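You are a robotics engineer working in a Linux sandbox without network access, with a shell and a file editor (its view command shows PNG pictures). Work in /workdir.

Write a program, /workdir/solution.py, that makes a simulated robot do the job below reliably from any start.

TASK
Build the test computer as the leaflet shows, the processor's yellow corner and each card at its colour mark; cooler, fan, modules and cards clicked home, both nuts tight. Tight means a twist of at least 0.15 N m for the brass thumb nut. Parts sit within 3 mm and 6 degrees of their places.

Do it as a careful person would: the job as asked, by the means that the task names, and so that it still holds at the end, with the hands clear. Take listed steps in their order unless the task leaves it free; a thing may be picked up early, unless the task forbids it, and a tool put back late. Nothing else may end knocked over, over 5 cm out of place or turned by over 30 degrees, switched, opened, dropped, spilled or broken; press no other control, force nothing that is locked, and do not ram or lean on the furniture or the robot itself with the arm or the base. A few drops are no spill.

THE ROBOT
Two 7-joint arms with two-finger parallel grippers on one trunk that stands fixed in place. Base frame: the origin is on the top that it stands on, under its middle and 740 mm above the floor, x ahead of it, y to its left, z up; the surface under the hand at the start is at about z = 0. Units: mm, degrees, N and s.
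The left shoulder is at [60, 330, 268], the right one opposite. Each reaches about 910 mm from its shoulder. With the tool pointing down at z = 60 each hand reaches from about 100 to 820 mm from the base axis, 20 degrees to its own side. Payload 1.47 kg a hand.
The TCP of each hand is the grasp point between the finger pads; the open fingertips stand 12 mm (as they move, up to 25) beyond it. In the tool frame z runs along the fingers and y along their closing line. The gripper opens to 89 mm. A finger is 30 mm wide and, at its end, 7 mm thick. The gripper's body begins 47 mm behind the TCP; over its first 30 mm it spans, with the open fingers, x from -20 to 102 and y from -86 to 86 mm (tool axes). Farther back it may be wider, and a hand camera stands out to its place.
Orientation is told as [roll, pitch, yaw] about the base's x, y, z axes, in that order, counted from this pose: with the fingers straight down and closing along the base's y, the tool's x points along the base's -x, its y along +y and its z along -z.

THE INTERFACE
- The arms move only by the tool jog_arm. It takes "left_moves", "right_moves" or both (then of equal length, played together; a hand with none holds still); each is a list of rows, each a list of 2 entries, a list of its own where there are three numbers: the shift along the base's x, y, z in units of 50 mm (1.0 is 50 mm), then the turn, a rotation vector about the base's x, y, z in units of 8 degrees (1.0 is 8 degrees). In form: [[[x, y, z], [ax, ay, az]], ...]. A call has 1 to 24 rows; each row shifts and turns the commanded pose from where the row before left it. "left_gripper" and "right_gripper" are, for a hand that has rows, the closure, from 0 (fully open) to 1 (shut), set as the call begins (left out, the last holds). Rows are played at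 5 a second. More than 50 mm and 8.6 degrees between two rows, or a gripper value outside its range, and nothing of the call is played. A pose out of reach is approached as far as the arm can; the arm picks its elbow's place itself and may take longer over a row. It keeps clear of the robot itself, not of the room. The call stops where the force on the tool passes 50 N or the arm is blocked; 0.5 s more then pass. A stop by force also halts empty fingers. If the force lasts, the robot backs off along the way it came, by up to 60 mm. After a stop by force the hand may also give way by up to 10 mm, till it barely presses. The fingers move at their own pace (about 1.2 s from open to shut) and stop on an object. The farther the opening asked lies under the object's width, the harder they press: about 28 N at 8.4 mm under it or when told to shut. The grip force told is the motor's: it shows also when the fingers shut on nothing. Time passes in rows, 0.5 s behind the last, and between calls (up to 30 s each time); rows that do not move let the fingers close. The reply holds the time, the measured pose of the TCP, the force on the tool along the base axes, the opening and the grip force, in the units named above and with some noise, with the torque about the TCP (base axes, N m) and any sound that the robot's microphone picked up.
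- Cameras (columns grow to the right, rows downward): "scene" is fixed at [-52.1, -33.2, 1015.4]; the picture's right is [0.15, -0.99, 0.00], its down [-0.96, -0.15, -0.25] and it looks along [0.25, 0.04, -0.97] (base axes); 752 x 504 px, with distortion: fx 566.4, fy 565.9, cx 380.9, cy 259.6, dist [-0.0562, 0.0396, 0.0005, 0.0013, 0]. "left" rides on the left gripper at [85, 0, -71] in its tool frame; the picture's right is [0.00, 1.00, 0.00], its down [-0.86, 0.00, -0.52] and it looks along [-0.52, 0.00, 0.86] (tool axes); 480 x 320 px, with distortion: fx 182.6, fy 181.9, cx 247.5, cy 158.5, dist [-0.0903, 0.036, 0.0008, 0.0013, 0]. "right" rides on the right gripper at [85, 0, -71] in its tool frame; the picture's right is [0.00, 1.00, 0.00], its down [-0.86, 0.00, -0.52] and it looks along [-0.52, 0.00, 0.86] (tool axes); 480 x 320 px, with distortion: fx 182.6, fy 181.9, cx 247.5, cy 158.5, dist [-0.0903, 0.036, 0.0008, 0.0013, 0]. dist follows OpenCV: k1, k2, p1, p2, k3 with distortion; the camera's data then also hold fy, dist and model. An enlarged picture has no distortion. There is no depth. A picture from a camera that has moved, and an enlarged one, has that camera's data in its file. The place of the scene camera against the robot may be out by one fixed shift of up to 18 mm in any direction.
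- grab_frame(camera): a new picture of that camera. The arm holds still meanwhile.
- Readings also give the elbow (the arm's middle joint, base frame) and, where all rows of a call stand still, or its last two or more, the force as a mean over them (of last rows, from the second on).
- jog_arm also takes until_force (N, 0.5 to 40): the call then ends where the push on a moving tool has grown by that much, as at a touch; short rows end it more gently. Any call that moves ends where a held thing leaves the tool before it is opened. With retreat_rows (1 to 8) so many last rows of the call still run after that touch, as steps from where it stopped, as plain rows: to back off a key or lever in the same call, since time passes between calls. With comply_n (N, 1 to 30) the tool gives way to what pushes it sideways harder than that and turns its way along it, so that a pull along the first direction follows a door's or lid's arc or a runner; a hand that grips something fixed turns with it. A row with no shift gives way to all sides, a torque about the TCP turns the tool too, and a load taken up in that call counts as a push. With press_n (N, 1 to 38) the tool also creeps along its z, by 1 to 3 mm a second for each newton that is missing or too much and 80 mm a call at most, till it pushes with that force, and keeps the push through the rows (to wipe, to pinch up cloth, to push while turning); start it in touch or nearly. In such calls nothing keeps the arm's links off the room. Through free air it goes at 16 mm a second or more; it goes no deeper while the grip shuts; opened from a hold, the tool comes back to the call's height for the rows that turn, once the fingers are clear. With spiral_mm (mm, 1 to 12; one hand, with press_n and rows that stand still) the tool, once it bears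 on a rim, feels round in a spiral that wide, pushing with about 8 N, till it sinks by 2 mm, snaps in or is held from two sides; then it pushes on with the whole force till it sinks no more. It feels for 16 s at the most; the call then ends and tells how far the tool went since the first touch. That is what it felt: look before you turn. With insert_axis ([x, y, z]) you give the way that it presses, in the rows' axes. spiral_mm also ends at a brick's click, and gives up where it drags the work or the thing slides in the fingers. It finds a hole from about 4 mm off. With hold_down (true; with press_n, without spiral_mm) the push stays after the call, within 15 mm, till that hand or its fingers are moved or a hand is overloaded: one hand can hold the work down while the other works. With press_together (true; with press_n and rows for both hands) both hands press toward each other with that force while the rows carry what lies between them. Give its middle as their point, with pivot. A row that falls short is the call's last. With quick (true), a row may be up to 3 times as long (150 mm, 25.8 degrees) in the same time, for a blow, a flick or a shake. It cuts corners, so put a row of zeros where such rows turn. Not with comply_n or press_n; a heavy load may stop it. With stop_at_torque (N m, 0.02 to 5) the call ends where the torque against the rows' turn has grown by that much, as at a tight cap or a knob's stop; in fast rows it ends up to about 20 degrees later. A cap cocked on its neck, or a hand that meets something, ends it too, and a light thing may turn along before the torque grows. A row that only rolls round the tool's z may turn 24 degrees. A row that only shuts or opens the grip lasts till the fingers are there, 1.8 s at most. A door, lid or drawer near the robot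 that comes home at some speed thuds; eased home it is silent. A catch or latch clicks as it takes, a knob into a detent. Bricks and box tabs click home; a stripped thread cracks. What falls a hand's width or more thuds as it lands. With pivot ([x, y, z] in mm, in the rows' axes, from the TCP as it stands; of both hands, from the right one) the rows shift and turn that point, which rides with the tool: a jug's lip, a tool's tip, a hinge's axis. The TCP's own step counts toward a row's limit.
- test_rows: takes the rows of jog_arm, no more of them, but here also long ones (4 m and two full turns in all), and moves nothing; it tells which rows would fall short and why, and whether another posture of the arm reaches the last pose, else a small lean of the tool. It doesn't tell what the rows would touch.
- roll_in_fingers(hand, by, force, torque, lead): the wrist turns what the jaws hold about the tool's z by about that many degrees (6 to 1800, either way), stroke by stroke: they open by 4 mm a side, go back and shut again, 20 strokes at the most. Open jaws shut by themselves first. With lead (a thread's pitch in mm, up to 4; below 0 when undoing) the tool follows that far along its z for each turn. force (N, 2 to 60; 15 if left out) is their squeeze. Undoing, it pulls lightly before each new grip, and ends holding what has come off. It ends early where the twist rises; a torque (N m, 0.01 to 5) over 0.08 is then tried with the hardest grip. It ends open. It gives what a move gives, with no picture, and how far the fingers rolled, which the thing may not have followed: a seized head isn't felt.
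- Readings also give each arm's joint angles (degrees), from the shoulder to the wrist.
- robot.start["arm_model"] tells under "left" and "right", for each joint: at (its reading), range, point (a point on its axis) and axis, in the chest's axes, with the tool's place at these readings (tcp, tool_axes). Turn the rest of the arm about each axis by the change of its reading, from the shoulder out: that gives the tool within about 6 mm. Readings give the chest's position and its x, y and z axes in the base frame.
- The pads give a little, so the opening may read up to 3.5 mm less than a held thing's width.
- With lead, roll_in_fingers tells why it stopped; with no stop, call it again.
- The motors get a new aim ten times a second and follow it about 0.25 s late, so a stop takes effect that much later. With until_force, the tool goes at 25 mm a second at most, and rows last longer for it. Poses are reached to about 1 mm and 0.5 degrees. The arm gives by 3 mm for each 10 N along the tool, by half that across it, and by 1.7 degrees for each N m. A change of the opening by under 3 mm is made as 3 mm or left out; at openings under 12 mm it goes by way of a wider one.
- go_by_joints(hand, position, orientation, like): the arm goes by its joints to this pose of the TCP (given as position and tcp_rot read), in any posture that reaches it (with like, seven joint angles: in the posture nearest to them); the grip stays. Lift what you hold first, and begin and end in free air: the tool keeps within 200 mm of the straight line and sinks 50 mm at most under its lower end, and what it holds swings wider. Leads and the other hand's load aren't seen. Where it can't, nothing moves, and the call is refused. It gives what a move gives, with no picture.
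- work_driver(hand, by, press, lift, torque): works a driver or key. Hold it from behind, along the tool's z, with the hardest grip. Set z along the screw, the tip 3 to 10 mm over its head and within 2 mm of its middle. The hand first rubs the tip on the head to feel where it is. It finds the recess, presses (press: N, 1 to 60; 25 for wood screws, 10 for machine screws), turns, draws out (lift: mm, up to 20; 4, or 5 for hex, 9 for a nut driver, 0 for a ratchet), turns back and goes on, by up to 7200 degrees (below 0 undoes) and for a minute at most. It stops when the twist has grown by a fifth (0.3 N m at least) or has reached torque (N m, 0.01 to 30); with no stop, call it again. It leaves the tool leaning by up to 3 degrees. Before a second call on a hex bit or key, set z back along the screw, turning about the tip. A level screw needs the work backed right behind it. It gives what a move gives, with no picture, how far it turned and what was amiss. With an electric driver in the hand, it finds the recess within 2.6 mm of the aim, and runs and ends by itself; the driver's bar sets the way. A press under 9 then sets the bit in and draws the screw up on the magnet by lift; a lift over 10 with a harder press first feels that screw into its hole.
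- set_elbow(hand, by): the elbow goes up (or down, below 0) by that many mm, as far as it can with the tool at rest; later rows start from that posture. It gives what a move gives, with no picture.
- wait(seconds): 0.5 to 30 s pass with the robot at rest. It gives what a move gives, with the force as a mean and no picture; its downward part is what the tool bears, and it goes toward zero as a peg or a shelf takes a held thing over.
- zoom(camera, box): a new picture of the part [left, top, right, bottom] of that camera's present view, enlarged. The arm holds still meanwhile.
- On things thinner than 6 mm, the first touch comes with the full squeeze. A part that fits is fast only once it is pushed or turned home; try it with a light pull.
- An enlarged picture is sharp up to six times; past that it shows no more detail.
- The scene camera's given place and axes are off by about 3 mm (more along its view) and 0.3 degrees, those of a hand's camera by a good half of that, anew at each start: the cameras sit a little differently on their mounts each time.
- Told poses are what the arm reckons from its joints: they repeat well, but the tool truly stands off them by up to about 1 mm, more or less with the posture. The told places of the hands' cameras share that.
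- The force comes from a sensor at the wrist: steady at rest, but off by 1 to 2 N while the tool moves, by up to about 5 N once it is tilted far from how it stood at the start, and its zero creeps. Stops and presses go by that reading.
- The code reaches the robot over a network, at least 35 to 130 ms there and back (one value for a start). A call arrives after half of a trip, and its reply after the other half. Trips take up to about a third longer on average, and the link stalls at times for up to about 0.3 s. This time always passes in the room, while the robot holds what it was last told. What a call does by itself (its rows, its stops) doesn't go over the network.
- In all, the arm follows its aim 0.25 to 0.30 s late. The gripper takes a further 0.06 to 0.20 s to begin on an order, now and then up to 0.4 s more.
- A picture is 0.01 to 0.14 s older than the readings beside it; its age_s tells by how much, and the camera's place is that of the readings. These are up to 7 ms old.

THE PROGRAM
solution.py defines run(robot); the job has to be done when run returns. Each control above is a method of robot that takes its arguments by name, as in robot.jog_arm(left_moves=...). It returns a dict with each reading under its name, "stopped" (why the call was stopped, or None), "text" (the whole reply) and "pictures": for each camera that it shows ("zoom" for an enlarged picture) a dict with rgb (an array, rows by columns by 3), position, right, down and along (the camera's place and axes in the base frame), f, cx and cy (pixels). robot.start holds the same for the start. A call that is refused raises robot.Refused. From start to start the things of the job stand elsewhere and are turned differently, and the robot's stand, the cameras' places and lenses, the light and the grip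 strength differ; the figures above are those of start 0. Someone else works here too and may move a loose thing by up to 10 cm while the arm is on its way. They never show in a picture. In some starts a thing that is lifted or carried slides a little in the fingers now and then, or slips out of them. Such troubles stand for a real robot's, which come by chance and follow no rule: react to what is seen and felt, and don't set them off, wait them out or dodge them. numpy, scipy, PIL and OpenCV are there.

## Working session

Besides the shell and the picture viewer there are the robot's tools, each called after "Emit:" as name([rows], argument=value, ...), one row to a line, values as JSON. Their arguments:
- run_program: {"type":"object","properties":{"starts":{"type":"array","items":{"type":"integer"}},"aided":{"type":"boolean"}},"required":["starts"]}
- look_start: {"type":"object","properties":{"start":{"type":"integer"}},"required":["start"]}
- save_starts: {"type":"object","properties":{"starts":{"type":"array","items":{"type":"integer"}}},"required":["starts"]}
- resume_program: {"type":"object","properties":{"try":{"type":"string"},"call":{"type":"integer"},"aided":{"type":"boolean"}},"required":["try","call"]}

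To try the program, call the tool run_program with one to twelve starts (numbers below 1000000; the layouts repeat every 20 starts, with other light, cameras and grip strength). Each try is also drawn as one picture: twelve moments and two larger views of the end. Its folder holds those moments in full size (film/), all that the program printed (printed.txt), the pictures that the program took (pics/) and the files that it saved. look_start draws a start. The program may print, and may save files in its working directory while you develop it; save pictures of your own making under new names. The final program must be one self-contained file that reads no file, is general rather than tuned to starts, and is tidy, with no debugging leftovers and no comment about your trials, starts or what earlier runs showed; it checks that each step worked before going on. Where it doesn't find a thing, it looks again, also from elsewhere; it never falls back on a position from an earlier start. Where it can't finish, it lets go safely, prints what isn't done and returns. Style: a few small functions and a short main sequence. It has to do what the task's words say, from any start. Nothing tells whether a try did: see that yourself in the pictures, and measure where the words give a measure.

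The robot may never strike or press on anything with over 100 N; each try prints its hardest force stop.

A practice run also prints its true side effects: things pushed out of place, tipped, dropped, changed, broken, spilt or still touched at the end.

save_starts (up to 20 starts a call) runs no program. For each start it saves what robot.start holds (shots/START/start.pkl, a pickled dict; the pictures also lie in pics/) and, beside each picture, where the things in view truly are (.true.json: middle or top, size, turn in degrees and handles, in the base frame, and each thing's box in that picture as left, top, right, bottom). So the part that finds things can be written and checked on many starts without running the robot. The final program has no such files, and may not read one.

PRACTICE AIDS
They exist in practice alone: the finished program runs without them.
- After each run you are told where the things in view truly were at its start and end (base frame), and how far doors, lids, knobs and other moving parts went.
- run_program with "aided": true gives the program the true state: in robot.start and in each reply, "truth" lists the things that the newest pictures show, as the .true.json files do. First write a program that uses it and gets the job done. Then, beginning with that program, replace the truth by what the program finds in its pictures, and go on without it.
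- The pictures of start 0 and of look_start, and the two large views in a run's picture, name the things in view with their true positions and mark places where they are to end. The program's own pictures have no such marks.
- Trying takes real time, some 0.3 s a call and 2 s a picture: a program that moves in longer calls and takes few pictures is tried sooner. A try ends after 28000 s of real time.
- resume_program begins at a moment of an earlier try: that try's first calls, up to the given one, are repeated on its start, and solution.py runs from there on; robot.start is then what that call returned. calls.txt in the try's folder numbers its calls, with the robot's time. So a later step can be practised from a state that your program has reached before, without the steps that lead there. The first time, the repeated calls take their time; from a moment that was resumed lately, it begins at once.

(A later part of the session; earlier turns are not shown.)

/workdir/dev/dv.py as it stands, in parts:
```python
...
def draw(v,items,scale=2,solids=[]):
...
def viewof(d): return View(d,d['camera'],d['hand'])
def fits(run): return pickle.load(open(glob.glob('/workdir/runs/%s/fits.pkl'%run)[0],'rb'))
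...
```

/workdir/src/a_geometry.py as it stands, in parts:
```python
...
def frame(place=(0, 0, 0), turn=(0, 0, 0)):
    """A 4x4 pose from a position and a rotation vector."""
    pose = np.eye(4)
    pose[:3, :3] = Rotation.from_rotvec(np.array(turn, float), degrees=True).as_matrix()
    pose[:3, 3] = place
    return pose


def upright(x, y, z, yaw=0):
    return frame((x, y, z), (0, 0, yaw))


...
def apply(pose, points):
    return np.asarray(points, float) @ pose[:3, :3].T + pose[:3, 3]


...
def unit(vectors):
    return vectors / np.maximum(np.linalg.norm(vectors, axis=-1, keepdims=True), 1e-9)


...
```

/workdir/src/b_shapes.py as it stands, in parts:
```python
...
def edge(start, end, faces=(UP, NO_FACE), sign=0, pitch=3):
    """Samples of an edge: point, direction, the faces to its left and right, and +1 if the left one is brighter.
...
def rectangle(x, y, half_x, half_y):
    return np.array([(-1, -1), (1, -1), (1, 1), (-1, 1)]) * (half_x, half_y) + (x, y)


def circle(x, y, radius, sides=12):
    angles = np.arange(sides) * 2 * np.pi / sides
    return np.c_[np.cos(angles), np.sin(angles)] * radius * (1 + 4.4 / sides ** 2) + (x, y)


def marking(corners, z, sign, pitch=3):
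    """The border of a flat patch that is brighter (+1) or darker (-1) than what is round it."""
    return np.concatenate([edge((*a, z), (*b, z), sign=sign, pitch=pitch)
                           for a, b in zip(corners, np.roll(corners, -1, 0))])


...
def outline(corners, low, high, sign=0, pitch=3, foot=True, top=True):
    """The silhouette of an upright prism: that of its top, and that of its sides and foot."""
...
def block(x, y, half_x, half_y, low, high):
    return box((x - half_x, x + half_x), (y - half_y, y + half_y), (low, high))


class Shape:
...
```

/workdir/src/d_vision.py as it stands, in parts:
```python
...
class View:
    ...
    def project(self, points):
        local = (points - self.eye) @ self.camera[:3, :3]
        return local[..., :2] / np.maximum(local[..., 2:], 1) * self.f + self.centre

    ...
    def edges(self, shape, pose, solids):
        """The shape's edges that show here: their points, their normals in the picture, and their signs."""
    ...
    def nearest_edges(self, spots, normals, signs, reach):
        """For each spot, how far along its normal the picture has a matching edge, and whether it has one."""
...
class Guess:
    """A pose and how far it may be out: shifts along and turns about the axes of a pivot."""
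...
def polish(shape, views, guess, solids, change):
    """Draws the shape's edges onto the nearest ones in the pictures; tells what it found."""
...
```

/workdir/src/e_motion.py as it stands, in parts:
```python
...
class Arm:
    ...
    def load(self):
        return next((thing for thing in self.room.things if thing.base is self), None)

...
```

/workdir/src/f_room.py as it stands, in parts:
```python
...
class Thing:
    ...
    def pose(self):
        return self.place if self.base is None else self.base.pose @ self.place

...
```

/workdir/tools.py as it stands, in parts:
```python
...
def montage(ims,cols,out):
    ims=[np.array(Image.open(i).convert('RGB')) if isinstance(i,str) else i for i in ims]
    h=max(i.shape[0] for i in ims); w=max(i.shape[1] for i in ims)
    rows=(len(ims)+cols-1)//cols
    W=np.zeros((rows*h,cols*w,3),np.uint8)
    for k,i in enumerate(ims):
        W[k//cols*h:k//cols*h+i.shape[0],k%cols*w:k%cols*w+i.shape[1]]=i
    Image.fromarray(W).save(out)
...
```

View /workdir/v/a.png

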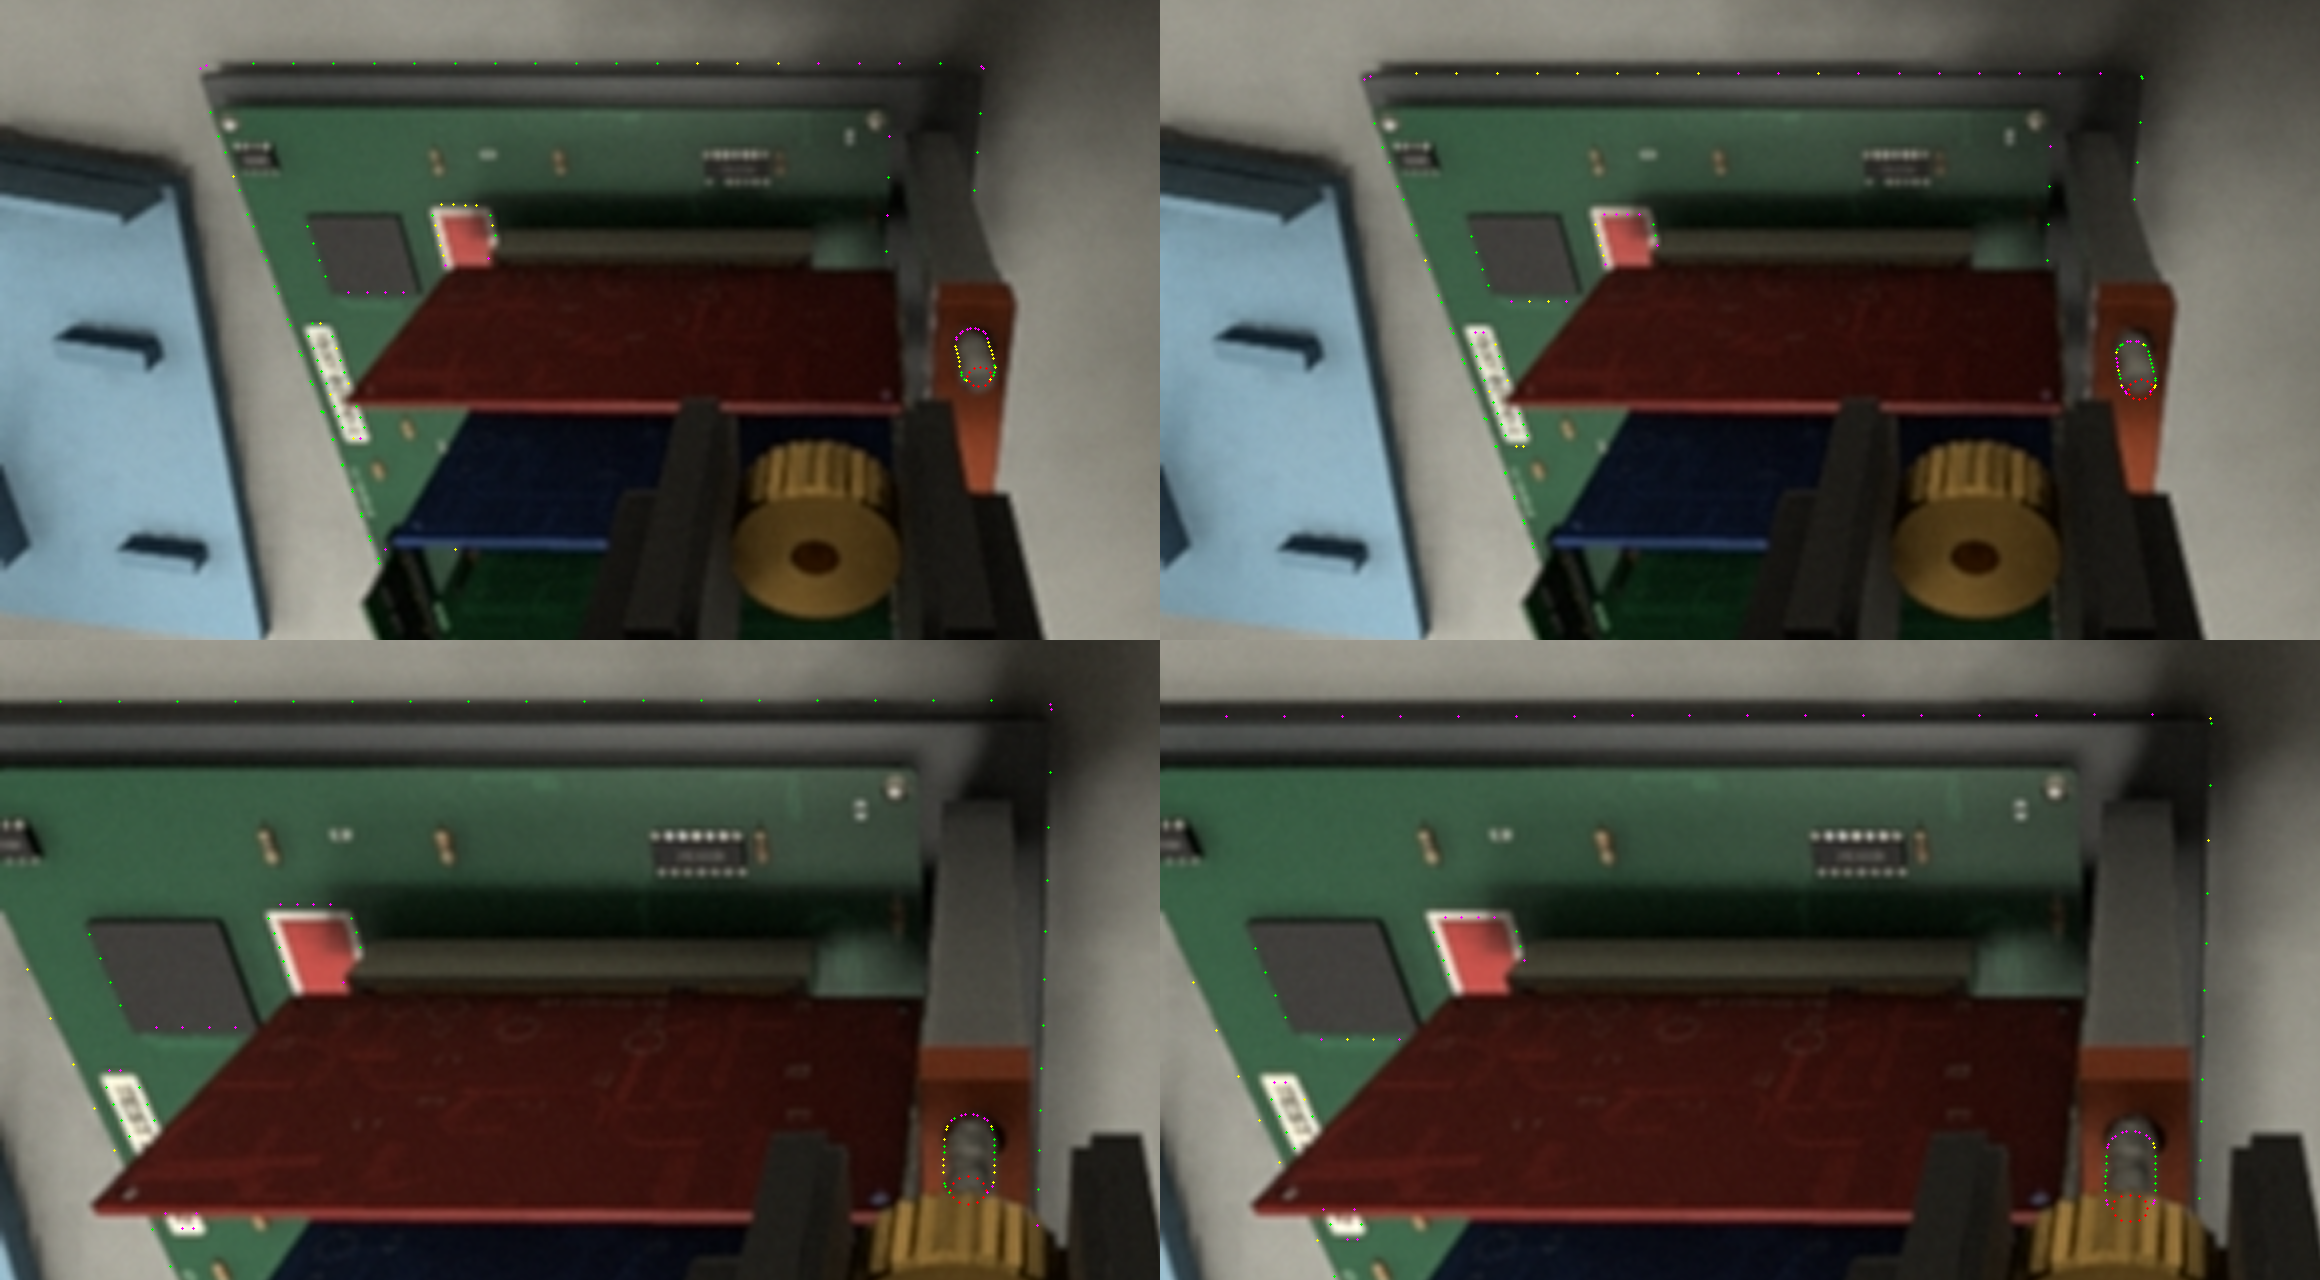

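```bash
cd /workdir/dev; cat > q4.py <<'EOF'
from dv import *
from collections import defaultdict
def sh(edges): return Shape(CHASSIS.boxes,edges)
core=sh([marking(mark, 14.92, 1, 2) for mark in MARKS]+[marking(rectangle(-45.3, -91.8, 22.1, 3.6), 14.92, 1, 3),marking(np.array([(19.8, -10.7), (36.2, -10.7), (19.8, 5.7)]), 14.92, 1,2),marking(rectangle(*SOCKET, 18.05, 18.05), 24, -1, 3)])
groups={}
def sides(name,x,y,hx,hy,low,high,foot):
    c=rectangle(x,y,hx,hy)
    for k,(a,b) in enumerate(zip(c,np.roll(c,-1,0))):
        n=np.cross(unit(np.r_[b-a,0]),UP); tag=['-y','+x','+y','-x'][k]
        groups[name+tag+' sil']=(edge((*a,high),(*b,high),(UP,n),0,4),n)
        groups[name+tag+' brow']=(edge((*a,high),(*b,high),(n,NO_FACE),1,4),n)
        if foot: groups[name+tag+' foot']=(edge((*a,low),(*b,low),(n,-UP),0,4),n)
sides('plate',0,0,142,105,0,7.7,1); sides('board',0,-10,138,90,8,15,0); sides('rail',-48.5,91.2,79.4,6.9,90,96.7,0); sides('chip',-92.5,-69.9,13.45,13.45,15,16.3,0)
for k,s in enumerate(CARD_SLOTS): sides('cs%d'%k,*s,4.65,44.05,15,29,0)
for k,s in enumerate(MEMORY_SLOTS): sides('ms%d'%k,*s,55.75,4.17,15,23.1,0)
sides('rs',*REGULATOR_SLOT,4.3,33.7,15,24.25,0)
R=defaultdict(list)
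for run in sorted(glob.glob('/workdir/runs/03[06]*/fits.pkl')+glob.glob('/workdir/runs/027*/fits.pkl')):
    for f in pickle.load(open(run,'rb')):
        if f['name']!='CHASSIS' or f['share']<.5: continue
        for d in f['views']:
            v=viewof(d)
            if v.eye[2]>330: continue
            if len(v.edges(core,f['pose'],f['solids'])[0])<90: continue
            m=polish(core,[v],Guess(f['pose'],f['pose'],(2,2,1,.1,.1,.5)),f['solids'],np.zeros(6))
            if m.share<.75: continue
            for g,(E,n) in groups.items():
                P,N,S=v.edges(sh([E]),m.pose,f['solids'])
                if len(P)<4: continue
                u=v.project(apply(m.pose,P)); per=((v.project(apply(m.pose,P+n))-u)*N).sum(1)
                miss,found=v.nearest_edges(u,N,S,3.5)
                if found.sum()>3:
                    sight=unit(apply(inv(m.pose),v.eye)-P.mean(0))
                    R[g].append((np.median((miss/per)[found]),sight@n/sight[2],found.mean()))
for g in groups:
    if len(R[g])>4:
        a=np.array(R[g]); A=np.c_[np.ones(len(a)),a[:,1]]; 
        print('%-16s n%3d med %5.2f iqr %4.2f found %.2f tan %5.2f..%5.2f'%(g,len(a),np.median(a[:,0]),np.subtract(*np.percentile(a[:,0],[75,25])),a[:,2].mean(),*np.percentile(a[:,1],[10,90])))
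EOF
OMP_NUM_THREADS=1 python3 q4.py
```

```text
plate-y sil      n 44 med -0.37 iqr 0.22 found 0.99 tan -0.71..-0.07
plate-y foot     n  5 med  0.24 iqr 0.29 found 1.00 tan  0.02.. 0.02
plate+x sil      n 68 med -0.33 iqr 0.54 found 0.98 tan -0.91..-0.17
plate+x foot     n 11 med -0.11 iqr 0.69 found 1.00 tan  0.04.. 0.18
plate+y sil      n 92 med -0.14 iqr 0.41 found 0.97 tan -0.76..-0.24
plate+y foot     n  6 med -0.15 iqr 0.35 found 1.00 tan  0.00.. 0.09
plate-x sil      n 58 med  0.11 iqr 0.30 found 0.99 tan -0.52..-0.07
board-y sil      n 52 med -0.14 iqr 1.69 found 0.99 tan -0.86..-0.06
board+x sil      n 72 med -1.15 iqr 2.11 found 0.89 tan -0.81..-0.34
board+y sil      n 95 med  0.10 iqr 0.32 found 0.88 tan -0.67..-0.13
board-x sil      n 67 med  1.16 iqr 2.41 found 0.99 tan -0.72..-0.06
rail-y sil       n 12 med -0.03 iqr 0.63 found 0.94 tan -0.30..-0.10
rail-y brow      n 83 med  0.57 iqr 0.62 found 0.96 tan  0.46.. 1.12
rail+y sil       n 84 med -0.19 iqr 0.46 found 0.94 tan -1.11..-0.33
chip-y sil       n 26 med -0.39 iqr 0.31 found 0.96 tan -0.87..-0.13
chip+x sil       n 18 med  0.09 iqr 0.39 found 0.99 tan -0.18..-0.01
chip+x brow      n 13 med -1.46 iqr 0.30 found 0.97 tan  0.31.. 1.19
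chip+y sil       n 40 med -0.06 iqr 0.34 found 0.98 tan -0.14..-0.02
chip+y brow      n  7 med -1.37 iqr 0.09 found 0.97 tan  0.56.. 0.86
chip-x sil       n 47 med -0.25 iqr 0.39 found 0.99 tan -0.72..-0.09
cs0+x sil        n 10 med  0.17 iqr 0.12 found 0.99 tan -0.20..-0.11
cs0+x brow       n 18 med  0.49 iqr 1.80 found 0.95 tan  0.37.. 1.35
cs0-x sil        n 31 med  0.04 iqr 0.28 found 0.98 tan -1.23..-0.03
cs1+x sil        n 27 med  0.17 iqr 0.11 found 0.91 tan -0.27..-0.08
cs1+x brow       n 26 med  0.28 iqr 0.46 found 1.00 tan  0.22.. 1.08
cs1-x sil        n 30 med  0.17 iqr 0.36 found 1.00 tan -1.06..-0.11
cs1-x brow       n 12 med  0.26 iqr 0.14 found 0.98 tan  0.23.. 0.34
cs2+x sil        n 58 med  0.12 iqr 0.11 found 0.99 tan -0.42..-0.08
cs2+x brow       n 20 med  0.35 iqr 0.47 found 1.00 tan  0.42.. 0.95
cs2-x sil        n 39 med  0.18 iqr 0.33 found 0.98 tan -0.86..-0.10
cs2-x brow       n 25 med  0.29 iqr 0.28 found 0.95 tan  0.22.. 0.41
ms0-y sil        n 56 med -0.63 iqr 1.78 found 0.98 tan -0.54..-0.01
ms0+y sil        n 44 med -0.06 iqr 0.38 found 0.99 tan -0.11..-0.02
ms0+y brow       n 38 med  0.27 iqr 0.29 found 0.94 tan  0.27.. 0.72
ms1-y sil        n 43 med -0.50 iqr 1.90 found 0.99 tan -0.70..-0.02
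ms1+y sil        n 12 med -1.90 iqr 0.31 found 0.98 tan -0.12..-0.02
ms1+y brow       n 29 med  0.38 iqr 0.12 found 0.97 tan  0.37.. 0.64
rs+x sil         n 17 med -0.16 iqr 0.57 found 0.95 tan -0.74..-0.11
rs-x sil         n  5 med  0.16 iqr 0.01 found 1.00 tan -0.12..-0.04
rs-x brow        n 15 med  1.07 iqr 0.65 found 0.99 tan  0.48.. 0.71
```

```bash
cd /workdir/dev; cat > q5.py <<'EOF'
from dv import *
STUD=Shape([block(0,0,2,2,-20,0)],[outline(circle(0,0,2.95),-11,-2,0,1.5,top=False)[:], marking(circle(0,0,2,10),0,0)])
F=fits('036*'); ims=[]
for k,f in enumerate(F):
    if f['name']=='CHASSIS': ch=f['pose']
    if f['name']=='NUT' and k>264 and len(f['views'])==1 and f['views'][0]['camera'][2,3]>235 and 'doubt' in f:
        v=viewof(f['views'][0]); p=ch@upright(*STUDS[0],118)
        m=fit(STUD,[v],Guess(p,frame(p[:3,3]),(2.5,2.5,.3,.01,.01,.01)),[])
        print(k,'%.2f'%m.share,m.pose[:3,3],p[:3,3],v.eye,'nut',(f['pose']@frame((0,0,15)))[:3,3],'tcp',v.hand[0][0][:3,3])
        u=v.project(m.pose[:3,3]); x,y=np.maximum(u.astype(int)*5-(200,250),0)
        ims.append(draw(v,[(STUD,m.pose)],5)[y:y+400,x:x+400])
montage(ims,4,'/workdir/v/a.png')
EOF
OMP_NUM_THREADS=1 python3 q5.py
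```

```text
265 0.91 [456.48 -22.91 117.81] [457.83 -22.52 117.78] [545.88 -47.18 242.25] nut [456.05 -45.35 157.34] tcp [458.21 -45.44 169.24]
274 0.00 [457.91 -20.78 117.71] [457.91 -20.78 117.71] [ 434.15 -351.72  572.34] nut [ 248.44 -347.83   24.89] tcp [ 346.32 -348.87  499.57]
276 0.79 [456.21 -22.95 117.68] [457.79 -22.41 117.65] [549.39 -47.17 242.96] nut [459.1  -45.63 157.77] tcp [461.59 -45.79 170.08]
285 0.00 [457.95 -20.93 117.6 ] [457.95 -20.93 117.6 ] [ 433.64 -351.83  572.05] nut [ 248.83 -347.94   24.88] tcp [ 345.81 -348.61  499.27]
287 0.81 [456.14 -22.89 117.55] [457.89 -22.58 117.53] [547.85 -46.78 244.1 ] nut [458.68 -44.77 157.65] tcp [461.06 -44.97 170.03]
296 0.00 [457.85 -21.   117.51] [457.85 -21.   117.51] [ 432.94 -353.24  572.55] nut [ 248.6  -347.76   24.87] tcp [ 345.23 -349.89  499.61]
298 0.76 [456.16 -22.98 117.56] [457.39 -22.36 117.53] [547.73 -47.89 244.81] nut [459.04 -45.7  157.92] tcp [461.35 -45.94 170.28]
307 0.00 [458.1  -20.98 117.5 ] [458.1  -20.98 117.5 ] [ 434.25 -351.82  571.84] nut [ 248.64 -347.59   24.85] tcp [ 346.41 -348.95  499.07]
309 0.79 [456.19 -22.88 117.45] [457.63 -22.46 117.42] [546.93 -47.68 245.63] nut [458.88 -45.81 157.97] tcp [461.05 -46.03 170.51]
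318 0.00 [457.83 -21.03 117.39] [457.83 -21.03 117.39] [ 434.64 -351.82  572.66] nut [ 248.92 -347.81   24.84] tcp [ 346.99 -349.08  499.65]
320 0.80 [456.17 -22.94 117.38] [457.95 -22.64 117.35] [547.63 -48.28 245.62] nut [458.75 -46.45 157.09] tcp [461.47 -46.63 170.83]
329 0.00 [458.21 -21.17 117.34] [458.21 -21.17 117.34] [ 434.05 -351.61  572.35] nut [ 248.65 -348.02   24.83] tcp [ 346.16 -348.94  499.62]
331 0.80 [456.24 -22.72 117.36] [458.   -22.37 117.33] [548.84 -48.08 246.3 ] nut [461.93 -45.97 157.8 ] tcp [462.25 -46.24 172.  ]
```

```bash
cd /workdir; tail -7 runs/037_start42/calls.txt; cat > dev/z1.py <<'EOF'
import numpy as np
np.set_printoptions(precision=2,suppress=True,linewidth=170)
STILL=[[0,0,0],[0,0,0]]
def run(robot):
    def say(r,l):
        ex=[x for x in r['text'].split('\n') if x and not x.startswith(('stops so far','clock','left_','right_','chest','head pan','left joints','right joints'))]
        print(l,'%.0f'%r['clock'],r['right_position'],r['right_tcp_rot'],r['right_contact_force'],r['right_wrist_torque'],r['right_finger_gap'],' | '.join(ex)[:300])
        return r
    r=say(robot.start,'start')
    home=np.array([456.1,-23,138.])
    for k in range(26):
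        robot.jog_arm(right_moves=[STILL],right_gripper=1-32/89)
        d=(home-np.array(r['right_position']))/50/6; a=(180-r['right_tcp_rot'][2]%360)/8/6
        r=robot.jog_arm(right_moves=[[list(d),[0,0,a]]]*6+[STILL]*2)
        r=robot.jog_arm(right_moves=[STILL],right_gripper=1)
        if k<2: say(r,'shut')
        r=say(robot.jog_arm(right_moves=[[[0,0,0],[0,0,-6/8]]]*20,comply_n=2,stop_at_torque=0.2),'spin%d'%k)
        if r['stopped']: break
    say(robot.wait(seconds=1),'wait')
    say(robot.jog_arm(right_moves=[STILL],right_gripper=1-32/89),'open')
    robot.jog_arm(right_moves=[[[0,0,0.3],[0,0,0]]]*3)
    print(' '*3000+'.')
EOF
cp dev/z1.py solution.py
```

```text
809 1196.8 s jog_arm
810 1203.3 s jog_arm
811 1205.0 s wait
812 1209.6 s jog_arm
813 1211.3 s wait
814 1213.1 s jog_arm
815 1214.8 s jog_arm
```

Emit:
resume_program(try="037_start42", call=814, aided=true)

```text
start 42: the program ran to its end; ended at 1387 s after 75 calls; force stops 0; side effects: none; picture: runs/038_start42/film.png
truly, at the start (base frame, mm): test computer chassis middle [333.0, 66.0, 59.0], turned -179.0 degrees; processor middle [324.0, -219.0, 22.0], turned -91.0 degrees; clamp bar middle [347.0, 232.0, 23.0], turned -10.0 degrees; processor cooler middle [312.0, -102.0, 23.0], turned -22.0 degrees; cooler fan middle [323.0, -291.0, 20.0], turned -91.0 degrees; regulator module middle [390.0, -345.0, 33.0], turned -91.0 degrees; memory module middle [268.0, -243.0, 28.0], turned -91.0 degrees; memory module middle [236.0, -243.0, 28.0], turned -91.0 degrees; video card middle [371.0, 366.0, 52.0], turned -100.0 degrees; sound card middle [363.0, 322.0, 52.0], turned -100.0 degrees; modem card middle [355.0, 278.0, 52.0], turned -100.0 degrees;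 brass thumb nut middle [244.0, -350.0, 18.0], turned 89.0 degrees; brass thumb nut middle [300.0, -351.0, 18.0], turned 89.0 degrees; computer leaflet middle [629.0, -109.0, 133.0], turned -88.0 degrees; chip holder middle [333.0, -279.0, 14.0], turned -91.0 degrees; card holder middle [362.0, 300.0, 14.0], turned -100.0 degrees
truly, at the end (base frame, mm): test computer chassis middle [333.0, 66.0, 59.0], turned -179.0 degrees; clamp bar middle [383.0, -24.0, 102.0], turned -179.0 degrees; processor cooler middle [278.0, 40.0, 42.0], turned -179.0 degrees; cooler fan middle [278.0, 40.0, 65.0], turned -179.0 degrees; regulator module middle [216.0, 39.0, 39.0], turned -179.0 degrees; memory module middle [262.0, 127.0, 32.0], turned -179.0 degrees; memory module middle [262.0, 151.0, 33.0], turned 1.0 degrees; video card middle [422.0, 40.0, 59.0], turned -179.0 degrees; sound card middle [382.0, 40.0, 59.0], turned -179.0 degrees; modem card middle [341.0, 39.0, 59.0], turned -179.0 degrees; brass thumb nut middle [247.0, -349.0, 18.0], turned 89.0 degrees; brass thumb nut middle [455.0, -23.0, 113.0], turned 78.0 degrees; computer leaflet middle [629.0, -109.0, 133.0], turned -88.0 degrees; chip holder middle [336.0, -279.0, 14.0], turned -91.0 degrees; card holder middle [362.0, 302.0, 14.0], turned -101.0 degrees
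                                                                                                                                                                                                                                                                                                                                                                                                                                                                                                                                                                                                                                                                                                                                                                                                                                                                                                                                                                                                                                                                                                                                                                                                                                                                                                                                                                                                                                                                                                                                                                                                                                                                                                                                                                                                                                                                                                                                                                                                                                                                                                                                                                                                                                                                                                                                                                                                                                                                                                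                                                                                                  .
```

```bash
cd /workdir; cut -c1-400 runs/038_start42/printed.txt | head -40
```

```text
start 1213 [454.4, -24.3, 136.2] [0.3, -0.5, 61.0] [-0.4, 0.7, 0.3] [0.0, -0.15, 0.0] 23.6 
shut 1218 [455.7, -22.9, 137.7] [0.4, -0.5, 179.8] [-0.8, 1.2, -0.3] [-0.06, -0.1, -0.01] 23.6 
spin0 1223 [454.8, -23.9, 137.3] [0.4, -0.4, 59.6] [-2.9, 1.2, 0.0] [-0.04, -0.1, 0.01] 23.6 
shut 1228 [456.4, -22.9, 138.4] [0.5, -0.3, -179.9] [-0.5, 1.1, 0.0] [-0.03, -0.1, -0.01] 23.6 
spin1 1232 [454.4, -24.5, 137.8] [0.6, -0.2, 60.3] [-3.3, 0.9, -0.3] [-0.05, -0.13, 0.0] 23.6 
spin2 1242 [454.3, -24.9, 138.5] [0.7, -0.2, 60.1] [-3.0, 1.2, -0.2] [-0.03, -0.1, 0.02] 23.6 
spin3 1251 [454.3, -24.8, 138.0] [0.7, -0.2, 59.8] [-3.3, 1.3, -0.3] [-0.03, -0.13, 0.02] 23.6 
spin4 1261 [454.1, -24.8, 138.3] [0.4, 0.0, 60.1] [-3.8, -0.7, -0.1] [-0.08, -0.1, 0.01] 23.6 
spin5 1270 [454.0, -25.1, 138.3] [0.5, -0.2, 59.8] [-3.2, 0.9, -0.1] [-0.04, -0.09, 0.02] 23.6 
spin6 1280 [453.9, -25.3, 138.5] [0.6, 0.0, 60.1] [-3.4, 0.4, -0.5] [-0.06, -0.14, -0.02] 23.6 
spin7 1289 [453.7, -25.6, 138.7] [0.5, -0.3, 60.2] [-3.0, 0.9, -0.3] [-0.11, -0.08, -0.01] 23.6 
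spin8 1299 [454.1, -25.0, 138.8] [0.6, -0.1, 59.8] [-3.1, 1.3, -0.3] [-0.07, -0.15, 0.02] 23.6 
spin9 1308 [454.2, -24.9, 138.6] [0.7, 0.0, 60.0] [-2.9, 1.2, -0.3] [-0.04, -0.1, 0.01] 23.6 
spin10 1317 [454.2, -24.9, 138.7] [0.6, -0.1, 59.8] [-3.5, 1.1, -1.4] [-0.07, -0.09, 0.01] 23.6 
spin11 1327 [454.0, -24.9, 138.9] [0.5, 0.0, 60.2] [-3.4, 0.9, -0.4] [-0.09, -0.1, -0.01] 23.6 
spin12 1337 [453.8, -25.0, 138.1] [0.4, 0.1, 60.1] [-3.3, -0.6, -0.1] [-0.12, -0.12, 0.02] 23.6 
spin13 1346 [454.2, -25.3, 138.1] [0.5, -0.2, 59.7] [-2.9, 1.4, -0.3] [-0.04, -0.09, -0.01] 23.6 
spin14 1356 [454.1, -25.0, 138.3] [0.6, 0.0, 60.3] [-3.1, 0.8, 0.0] [-0.03, -0.09, 0.0] 23.6 
spin15 1365 [454.0, -25.3, 138.2] [0.5, 0.1, 59.9] [-2.8, 1.4, -0.2] [-0.05, -0.12, 0.01] 23.6 
spin16 1375 [454.2, -25.0, 138.9] [0.6, 0.0, 60.2] [-3.3, 1.1, -0.3] [-0.1, -0.12, 0.1] 23.6 
spin17 1383 [456.6, -23.6, 138.7] [0.3, -0.1, 152.7] [-0.5, 0.5, -0.5] [-0.09, -0.13, 0.03] 22.8 stopped in row 6 (right hand): the torque grew by the amount asked; the commanded pose is now the measured one
wait 1384 [456.6, -23.6, 138.7] [0.3, -0.1, 152.7] [-0.4, 0.7, -0.4] [-0.06, -0.07, -0.03] 22.8 
open 1386 [456.6, -23.6, 138.6] [0.3, -0.1, 152.7] [-0.6, 0.4, -0.6] [-0.05, -0.09, -0.01] 32.0 
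                                                                                                                                                                                                                                                                                                                                                                                                                
```

```bash
cd /workdir; tail -8 runs/038_start42/calls.txt; cat > dev/z1.py <<'EOF'
import numpy as np
np.set_printoptions(precision=2,suppress=True,linewidth=170)
STILL=[[0,0,0],[0,0,0]]
def run(robot):
    def say(r,l):
        ex=[x for x in r['text'].split('\n') if x and not x.startswith(('stops so far','clock','left_','right_','chest','head pan','left joints','right joints'))]
        print(l,'%.0f'%r['clock'],r['right_position'],r['right_tcp_rot'],r['right_contact_force'],r['right_wrist_torque'],r['right_finger_gap'],' | '.join(ex)[:300])
        return r
    r=say(robot.start,'start')
    for k in range(30):
        r=say(robot.jog_arm(right_moves=[[[0,0,0],[0,0,-1/8]]]*3+[STILL]*2),'turn')
    say(robot.jog_arm(right_moves=[STILL],right_gripper=1-32/89),'open')
    robot.jog_arm(right_moves=[[[0,0,0.3],[0,0,0]]]*3)
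    print(' '*3000+'.')
EOF
cp dev/z1.py solution.py
```

```text
882 1375.2 s jog_arm
883 1376.4 s jog_arm
884 1378.7 s jog_arm
885 1380.2 s jog_arm
886 1382.6 s jog_arm
887 1384.2 s wait
888 1385.5 s jog_arm
889 1386.8 s jog_arm
```

Emit:
resume_program(try="038_start42", call=885, aided=true)

```text
start 42: the program ran to its end; ended at 1433 s after 32 calls; force stops 0; side effects: none; picture: runs/039_start42/film.png
truly, at the start (base frame, mm): test computer chassis middle [333.0, 66.0, 59.0], turned -179.0 degrees; processor middle [324.0, -219.0, 22.0], turned -91.0 degrees; clamp bar middle [347.0, 232.0, 23.0], turned -10.0 degrees; processor cooler middle [312.0, -102.0, 23.0], turned -22.0 degrees; cooler fan middle [323.0, -291.0, 20.0], turned -91.0 degrees; regulator module middle [390.0, -345.0, 33.0], turned -91.0 degrees; memory module middle [268.0, -243.0, 28.0], turned -91.0 degrees; memory module middle [236.0, -243.0, 28.0], turned -91.0 degrees; video card middle [371.0, 366.0, 52.0], turned -100.0 degrees; sound card middle [363.0, 322.0, 52.0], turned -100.0 degrees; modem card middle [355.0, 278.0, 52.0], turned -100.0 degrees; brass thumb nut middle [244.0, -350.0, 18.0], turned 89.0 degrees; brass thumb nut middle [300.0, -351.0, 18.0], turned 89.0 degrees; computer leaflet middle [629.0, -109.0, 133.0], turned -88.0 degrees; chip holder middle [333.0, -279.0, 14.0], turned -91.0 degrees; card holder middle [362.0, 300.0, 14.0], turned -100.0 degrees
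truly, at the end (base frame, mm): test computer chassis middle [333.0, 66.0, 59.0], turned -179.0 degrees; clamp bar middle [383.0, -24.0, 102.0], turned -179.0 degrees; processor cooler middle [278.0, 40.0, 42.0], turned -179.0 degrees; cooler fan middle [278.0, 40.0, 65.0], turned -179.0 degrees; regulator module middle [216.0, 39.0, 39.0], turned -179.0 degrees; memory module middle [262.0, 127.0, 32.0], turned -179.0 degrees; memory module middle [262.0, 151.0, 33.0], turned 1.0 degrees; video card middle [423.0, 40.0, 59.0], turned -179.0 degrees; sound card middle [382.0, 40.0, 59.0], turned -179.0 degrees; modem card middle [341.0, 39.0, 59.0], turned -179.0 degrees; brass thumb nut middle [247.0, -349.0, 18.0], turned 89.0 degrees; brass thumb nut middle [455.0, -23.0, 113.0], turned 64.0 degrees; computer leaflet middle [629.0, -109.0, 133.0], turned -88.0 degrees; chip holder middle [336.0, -279.0, 14.0], turned -91.0 degrees; card holder middle [362.0, 302.0, 14.0], turned -101.0 degrees
                                                                                                                                                                                                                                                                                                                                                                                                                                                                                                                                                                                                                                                                                                                                                                                                                                                                                                                                                                                                                                                                                                                                                                                                                                                                                                                                                                                                                                        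                                                                                                                                                                                                                                                                                                                                                                                                                                                                                                                                                                                                                                                                                                                                                                                                                                                                                                                                                                                                                                                                                                                                                          .
```

```bash
cd /workdir; cut -c1-200 runs/039_start42/printed.txt | head -34
```

```text
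start 1380 [456.4, -23.0, 138.7] [0.3, 0.1, 179.8] [-0.4, 2.9, -0.4] [-0.03, -0.13, 0.0] 23.6 
turn 1382 [456.5, -23.1, 138.7] [0.4, 0.1, 176.9] [-0.8, 1.1, -0.1] [-0.13, -0.11, 0.04] 23.6 
turn 1384 [456.5, -23.1, 138.7] [0.5, 0.1, 173.8] [-0.5, 0.4, -0.2] [-0.08, -0.06, 0.06] 23.6 
turn 1385 [456.5, -23.2, 138.7] [0.5, 0.1, 170.8] [-0.7, 0.3, -0.3] [-0.04, -0.08, 0.05] 23.6 
turn 1387 [456.5, -23.3, 138.7] [0.5, 0.0, 167.9] [-0.7, 0.4, -0.2] [-0.06, -0.08, 0.05] 23.6 
turn 1388 [456.5, -23.4, 138.6] [0.4, 0.0, 164.8] [-0.7, 0.3, -0.2] [-0.06, -0.08, 0.05] 23.2 
turn 1390 [456.5, -23.5, 138.6] [0.5, 0.0, 161.9] [-1.2, 0.2, 0.0] [-0.13, -0.11, 0.03] 23.2 
turn 1392 [456.4, -23.4, 138.6] [0.4, 0.0, 158.9] [-0.8, 0.6, -0.4] [-0.17, -0.11, 0.09] 22.8 
turn 1393 [456.3, -23.4, 138.6] [0.4, 0.0, 156.0] [-0.8, 0.4, -0.1] [-0.1, -0.1, 0.13] 22.8 
turn 1395 [456.2, -23.5, 138.6] [0.3, 0.0, 153.1] [-0.4, 0.5, -0.5] [-0.11, -0.07, 0.09] 22.8 
turn 1397 [456.2, -23.5, 138.6] [0.3, 0.0, 149.9] [-0.3, 0.6, -0.3] [-0.07, -0.06, 0.14] 22.8 
turn 1398 [456.1, -23.6, 138.6] [0.3, 0.0, 147.2] [-0.8, 0.2, -0.2] [-0.03, -0.11, 0.17] 22.8 
turn 1400 [456.1, -23.7, 138.6] [0.3, -0.1, 144.0] [-0.6, 0.4, -0.5] [0.01, -0.16, 0.17] 22.8 
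turn 1402 [456.2, -23.7, 138.6] [0.5, -0.1, 141.2] [-2.9, -2.6, 1.4] [-0.17, 0.02, 0.15] 23.2 
turn 1403 [456.3, -23.8, 138.5] [0.6, -0.1, 138.1] [-2.6, -3.0, 1.6] [-0.19, 0.05, 0.16] 23.2 
turn 1405 [456.2, -23.9, 138.4] [0.6, -0.2, 135.2] [-1.4, -2.0, 0.0] [-0.18, 0.01, 0.17] 23.2 
turn 1407 [455.9, -23.7, 138.3] [0.6, 0.2, 132.2] [-3.7, -3.5, 2.1] [-0.19, 0.01, 0.18] 23.6 
turn 1408 [456.0, -23.9, 138.2] [0.5, 0.0, 129.0] [-4.5, -2.7, 1.2] [-0.07, -0.09, 0.15] 23.6 
turn 1410 [456.1, -24.1, 138.0] [0.7, -0.2, 125.9] [-3.0, -2.5, 0.5] [-0.09, -0.13, 0.15] 23.6 
turn 1412 [456.0, -24.0, 137.9] [0.7, 0.0, 123.1] [-2.8, -1.8, 0.2] [-0.16, -0.15, 0.1] 23.6 
turn 1413 [456.0, -24.1, 137.9] [0.7, -0.3, 120.2] [-4.4, -2.8, 1.4] [-0.13, 0.04, 0.08] 23.2 
turn 1415 [455.9, -23.9, 137.9] [0.8, 0.0, 117.1] [-2.6, -2.0, -0.1] [-0.12, -0.13, 0.07] 23.2 
turn 1417 [455.7, -23.8, 137.9] [0.6, -0.2, 114.0] [-4.5, -2.9, 0.7] [-0.14, -0.02, 0.11] 22.8 
turn 1418 [455.7, -23.6, 137.9] [0.8, 0.1, 111.0] [-3.1, -1.6, -0.3] [-0.1, -0.16, 0.13] 22.8 
turn 1420 [455.5, -23.5, 137.8] [0.5, -0.1, 108.1] [-5.4, -2.8, 1.2] [-0.11, -0.06, 0.24] 23.2 
turn 1422 [455.3, -23.5, 138.0] [0.4, 0.1, 105.1] [-3.6, 0.6, -0.5] [-0.11, 0.05, 0.14] 23.2 
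turn 1423 [455.6, -24.0, 137.9] [0.8, -0.1, 102.1] [-4.8, -1.3, -0.1] [-0.07, -0.14, 0.2] 23.2 
turn 1425 [455.4, -24.1, 138.0] [0.6, -0.2, 99.0] [-4.4, -1.1, -0.5] [-0.12, -0.14, 0.18] 23.6 
turn 1427 [455.3, -23.7, 138.0] [0.7, 0.1, 96.0] [-5.3, -1.8, -0.4] [-0.08, -0.12, 0.17] 23.6 
turn 1428 [455.3, -23.6, 137.9] [0.6, 0.1, 93.1] [-5.1, -1.5, -0.5] [-0.06, 0.04, 0.12] 23.6 
turn 1430 [455.3, -23.3, 137.9] [0.5, 0.1, 89.8] [-5.7, -1.4, 0.1] [-0.14, -0.05, 0.08] 23.6 
open 1432 [455.3, -23.3, 138.0] [0.5, 0.1, 89.8] [-0.9, 0.4, -0.6] [-0.05, -0.12, -0.01] 32.4 
                                                                                                                                                                                                        
```

```bash
cd /workdir; cat > dev/z1.py <<'EOF'
import numpy as np
np.set_printoptions(precision=2,suppress=True,linewidth=170)
STILL=[[0,0,0],[0,0,0]]
def run(robot):
    def say(r,l):
        t=[x['yaw'] for x in robot.grab_frame(camera='right')['truth'] if 'nut' in x['name'] and x['centre'][2]>100]
        print(l,'nut',t,r['right_position'],r['right_tcp_rot'],r['right_contact_force'],r['right_wrist_torque'],r['right_finger_gap'],r['right_grasp_force'],(r['stopped'] or '')[:50])
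        return r
    r=say(robot.start,'start')
    r=say(robot.jog_arm(right_moves=[[[0,0,0],[0,0,-6/8]]]*12,comply_n=2),'pre')
    home=np.array([456.1,-23,138.])
    for T in 0.05,0.08,0.11,0.14,0.17,0.2,0.2,0.23,0.26,0.3,0.35,0.4:
        robot.jog_arm(right_moves=[STILL],right_gripper=1-32/89)
        d=(home-np.array(r['right_position']))/50/6; a=(180-r['right_tcp_rot'][2]%360)/8/6
        r=robot.jog_arm(right_moves=[[list(d),[0,0,a]]]*6+[STILL]*2)
        r=robot.jog_arm(right_moves=[STILL],right_gripper=1)
        say(r,'   shut')
        r=say(robot.jog_arm(right_moves=[[[0,0,0],[0,0,-3/8]]]*24,comply_n=2,stop_at_torque=T),'spin %.2f'%T)
    say(robot.jog_arm(right_moves=[STILL],right_gripper=1-32/89),'open')
    robot.jog_arm(right_moves=[[[0,0,0.3],[0,0,0]]]*3)
    print(' '*3000+'.')
EOF
cp dev/z1.py solution.py
```

```text
(no output)
```

Emit:
resume_program(try="038_start42", call=881, aided=true)

```text
start 42: the program ran to its end; ended at 1463 s after 78 calls; force stops 0; side effects: none; picture: runs/040_start42/film.png
truly, at the start (base frame, mm): test computer chassis middle [333.0, 66.0, 59.0], turned -179.0 degrees; processor middle [324.0, -219.0, 22.0], turned -91.0 degrees; clamp bar middle [347.0, 232.0, 23.0], turned -10.0 degrees; processor cooler middle [312.0, -102.0, 23.0], turned -22.0 degrees; cooler fan middle [323.0, -291.0, 20.0], turned -91.0 degrees; regulator module middle [390.0, -345.0, 33.0], turned -91.0 degrees; memory module middle [268.0, -243.0, 28.0], turned -91.0 degrees; memory module middle [236.0, -243.0, 28.0], turned -91.0 degrees; video card middle [371.0, 366.0, 52.0], turned -100.0 degrees; sound card middle [363.0, 322.0, 52.0], turned -100.0 degrees; modem card middle [355.0, 278.0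, 52.0], turned -100.0 degrees; brass thumb nut middle [244.0, -350.0, 18.0], turned 89.0 degrees; brass thumb nut middle [300.0, -351.0, 18.0], turned 89.0 degrees; computer leaflet middle [629.0, -109.0, 133.0], turned -88.0 degrees; chip holder middle [333.0, -279.0, 14.0], turned -91.0 degrees; card holder middle [362.0, 300.0, 14.0], turned -100.0 degrees
truly, at the end (base frame, mm): test computer chassis middle [333.0, 66.0, 59.0], turned -179.0 degrees; clamp bar middle [383.0, -24.0, 102.0], turned -179.0 degrees; processor cooler middle [278.0, 40.0, 42.0], turned -179.0 degrees; cooler fan middle [278.0, 40.0, 65.0], turned -179.0 degrees; regulator module middle [216.0, 39.0, 39.0], turned -179.0 degrees; memory module middle [262.0, 127.0, 32.0], turned -179.0 degrees; memory module middle [262.0, 151.0, 33.0], turned 1.0 degrees; video card middle [422.0, 40.0, 59.0], turned -179.0 degrees; sound card middle [382.0, 40.0, 59.0], turned -179.0 degrees; modem card middle [341.0, 39.0, 59.0], turned -179.0 degrees; brass thumb nut middle [247.0, -349.0, 18.0], turned 89.0 degrees; brass thumb nut middle [455.0, -23.0, 113.0], turned 66.0 degrees; computer leaflet middle [629.0, -109.0, 133.0], turned -88.0 degrees; chip holder middle [336.0, -279.0, 14.0], turned -91.0 degrees; card holder middle [362.0, 302.0, 14.0], turned -101.0 degrees
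                                                                                                                                                                                                                                                                                                                                                                                                                                                                                                                                                                                                                                                                                                                                                                                                                                                                                                                                                                                                                                                                                                                                                                                                                                                                                                                                                                                                                                                                                                                                                                                                                                                                                                                                                                                                                                                                                                                                                                                                                                                                                                                                                                                                                                                                                                                                                                                                                                                                                                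                                                                                                  .
```

```bash
cd /workdir; cut -c1-200 runs/040_start42/printed.txt | head -28
```

```text
start nut [-147.0] [457.0, -23.0, 139.2] [0.5, 0.0, 179.9] [-0.7, 0.4, -0.3] [-0.03, -0.09, -0.01] 23.6 27.7 
pre nut [141.0] [455.9, -25.0, 138.9] [0.5, 0.1, 107.8] [-2.6, -1.8, -0.6] [-0.04, -0.14, 0.02] 23.6 27.5 
   shut nut [141.0] [456.7, -22.7, 138.3] [0.5, 0.1, 180.0] [-0.8, -0.9, 0.0] [-0.1, -0.09, 0.0] 23.2 27.4 
spin 0.05 nut [138.0] [456.7, -22.9, 138.3] [0.4, 0.1, 176.9] [-0.5, 0.0, -0.5] [-0.08, -0.09, -0.03] 23.2 27.7 stopped in row 3 (right hand): the torque grew by 
   shut nut [138.0] [455.9, -22.9, 138.3] [0.5, 0.0, -179.8] [-0.7, -0.7, 0.0] [-0.1, -0.06, -0.02] 23.2 28.7 
spin 0.08 nut [97.0] [455.8, -23.4, 138.2] [0.5, 0.1, 139.1] [-0.7, 0.4, -0.4] [-0.09, -0.09, -0.07] 22.8 27.9 stopped in row 15 (right hand): the torque grew by
   shut nut [97.0] [456.5, -22.7, 137.9] [0.6, 0.1, -179.9] [-0.9, -0.1, -0.1] [-0.1, -0.11, -0.01] 23.2 27.4 
spin 0.11 nut [94.0] [456.5, -22.8, 137.9] [0.6, 0.1, 177.6] [-0.7, 0.5, -0.2] [-0.11, -0.09, -0.07] 23.2 28.0 stopped in row 3 (right hand): the torque grew by 
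   shut nut [94.0] [455.3, -22.8, 137.8] [0.6, 0.1, 180.0] [-0.6, 0.3, -0.3] [-0.06, -0.07, -0.03] 23.6 27.9 
spin 0.14 nut [88.0] [455.3, -22.8, 137.8] [0.7, 0.1, 173.7] [-1.0, 0.8, -0.2] [-0.12, -0.12, -0.08] 23.6 28.0 stopped in row 3 (right hand): the torque grew by 
   shut nut [88.0] [455.5, -22.8, 137.7] [0.6, 0.1, -180.0] [-0.3, 1.0, -0.4] [-0.04, -0.05, -0.01] 23.6 28.0 
spin 0.17 nut [82.0] [455.6, -22.9, 137.7] [0.7, 0.1, 173.7] [-0.8, 0.7, -0.1] [-0.08, -0.1, -0.1] 23.6 27.9 stopped in row 3 (right hand): the torque grew by 
   shut nut [82.0] [456.5, -22.8, 138.0] [0.6, 0.2, -180.0] [-1.1, 0.6, -0.2] [-0.06, -0.16, 0.0] 23.2 27.7 
spin 0.20 nut [76.0] [456.6, -22.9, 138.0] [0.6, 0.2, 174.6] [-0.7, 0.7, -0.2] [-0.06, -0.11, -0.02] 23.2 27.6 stopped in row 3 (right hand): the torque grew by 
   shut nut [76.0] [455.7, -22.7, 137.8] [0.7, 0.1, -179.9] [-0.8, -0.1, -0.1] [-0.07, -0.1, -0.02] 22.8 27.9 
spin 0.20 nut [74.0] [455.8, -22.7, 137.8] [0.6, 0.1, 178.3] [-0.3, 0.5, -0.4] [-0.01, -0.13, -0.15] 22.8 28.5 stopped in row 3 (right hand): the torque grew by 
   shut nut [74.0] [456.9, -22.8, 137.7] [0.6, 0.2, -179.6] [-0.8, 1.8, -0.4] [-0.09, -0.18, 0.03] 22.8 28.0 
spin 0.23 nut [72.0] [456.7, -22.9, 137.7] [0.5, 0.1, 177.0] [0.1, 2.0, -0.4] [0.01, -0.11, -0.17] 22.8 27.9 stopped in row 3 (right hand): the torque grew by 
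   shut nut [72.0] [455.6, -22.7, 138.6] [0.6, 0.1, -179.7] [-0.9, 0.3, -0.4] [-0.16, -0.14, 0.01] 23.2 28.1 
spin 0.26 nut [72.0] [455.6, -22.8, 138.6] [0.5, 0.1, 175.5] [-0.6, 0.8, -0.4] [-0.03, -0.1, -0.14] 22.8 27.8 stopped in row 3 (right hand): the torque grew by 
   shut nut [72.0] [455.6, -22.7, 138.4] [0.5, 0.1, -179.7] [-1.2, 0.8, -0.1] [-0.11, -0.1, 0.05] 23.2 28.1 
spin 0.30 nut [71.0] [455.7, -22.8, 138.3] [0.5, 0.1, 173.2] [-0.6, 1.0, -0.3] [-0.05, -0.09, -0.08] 22.8 27.6 stopped in row 3 (right hand): the torque grew by 
   shut nut [71.0] [455.7, -22.8, 138.2] [0.5, 0.1, -179.7] [-0.7, 0.7, -0.5] [-0.09, -0.16, -0.01] 23.2 27.9 
spin 0.35 nut [68.0] [456.1, -23.1, 138.0] [0.4, 0.0, 168.7] [-0.6, 0.9, -0.6] [-0.08, -0.11, -0.04] 23.2 27.6 stopped in row 5 (right hand): the torque grew by 
   shut nut [68.0] [456.1, -22.9, 137.9] [0.4, 0.0, -179.9] [-1.1, 1.3, -0.4] [-0.11, -0.1, 0.0] 23.2 27.8 
spin 0.40 nut [66.0] [455.1, -23.1, 137.8] [0.4, -0.1, 108.4] [-0.9, 0.8, -0.4] [-0.08, -0.15, 0.27] 22.8 27.6 
open nut [66.0] [455.2, -23.1, 137.8] [0.4, -0.1, 108.3] [-0.8, 0.5, -0.7] [-0.06, -0.11, -0.01] 32.0 0.1 
                                                                                                                                                                                                        
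```

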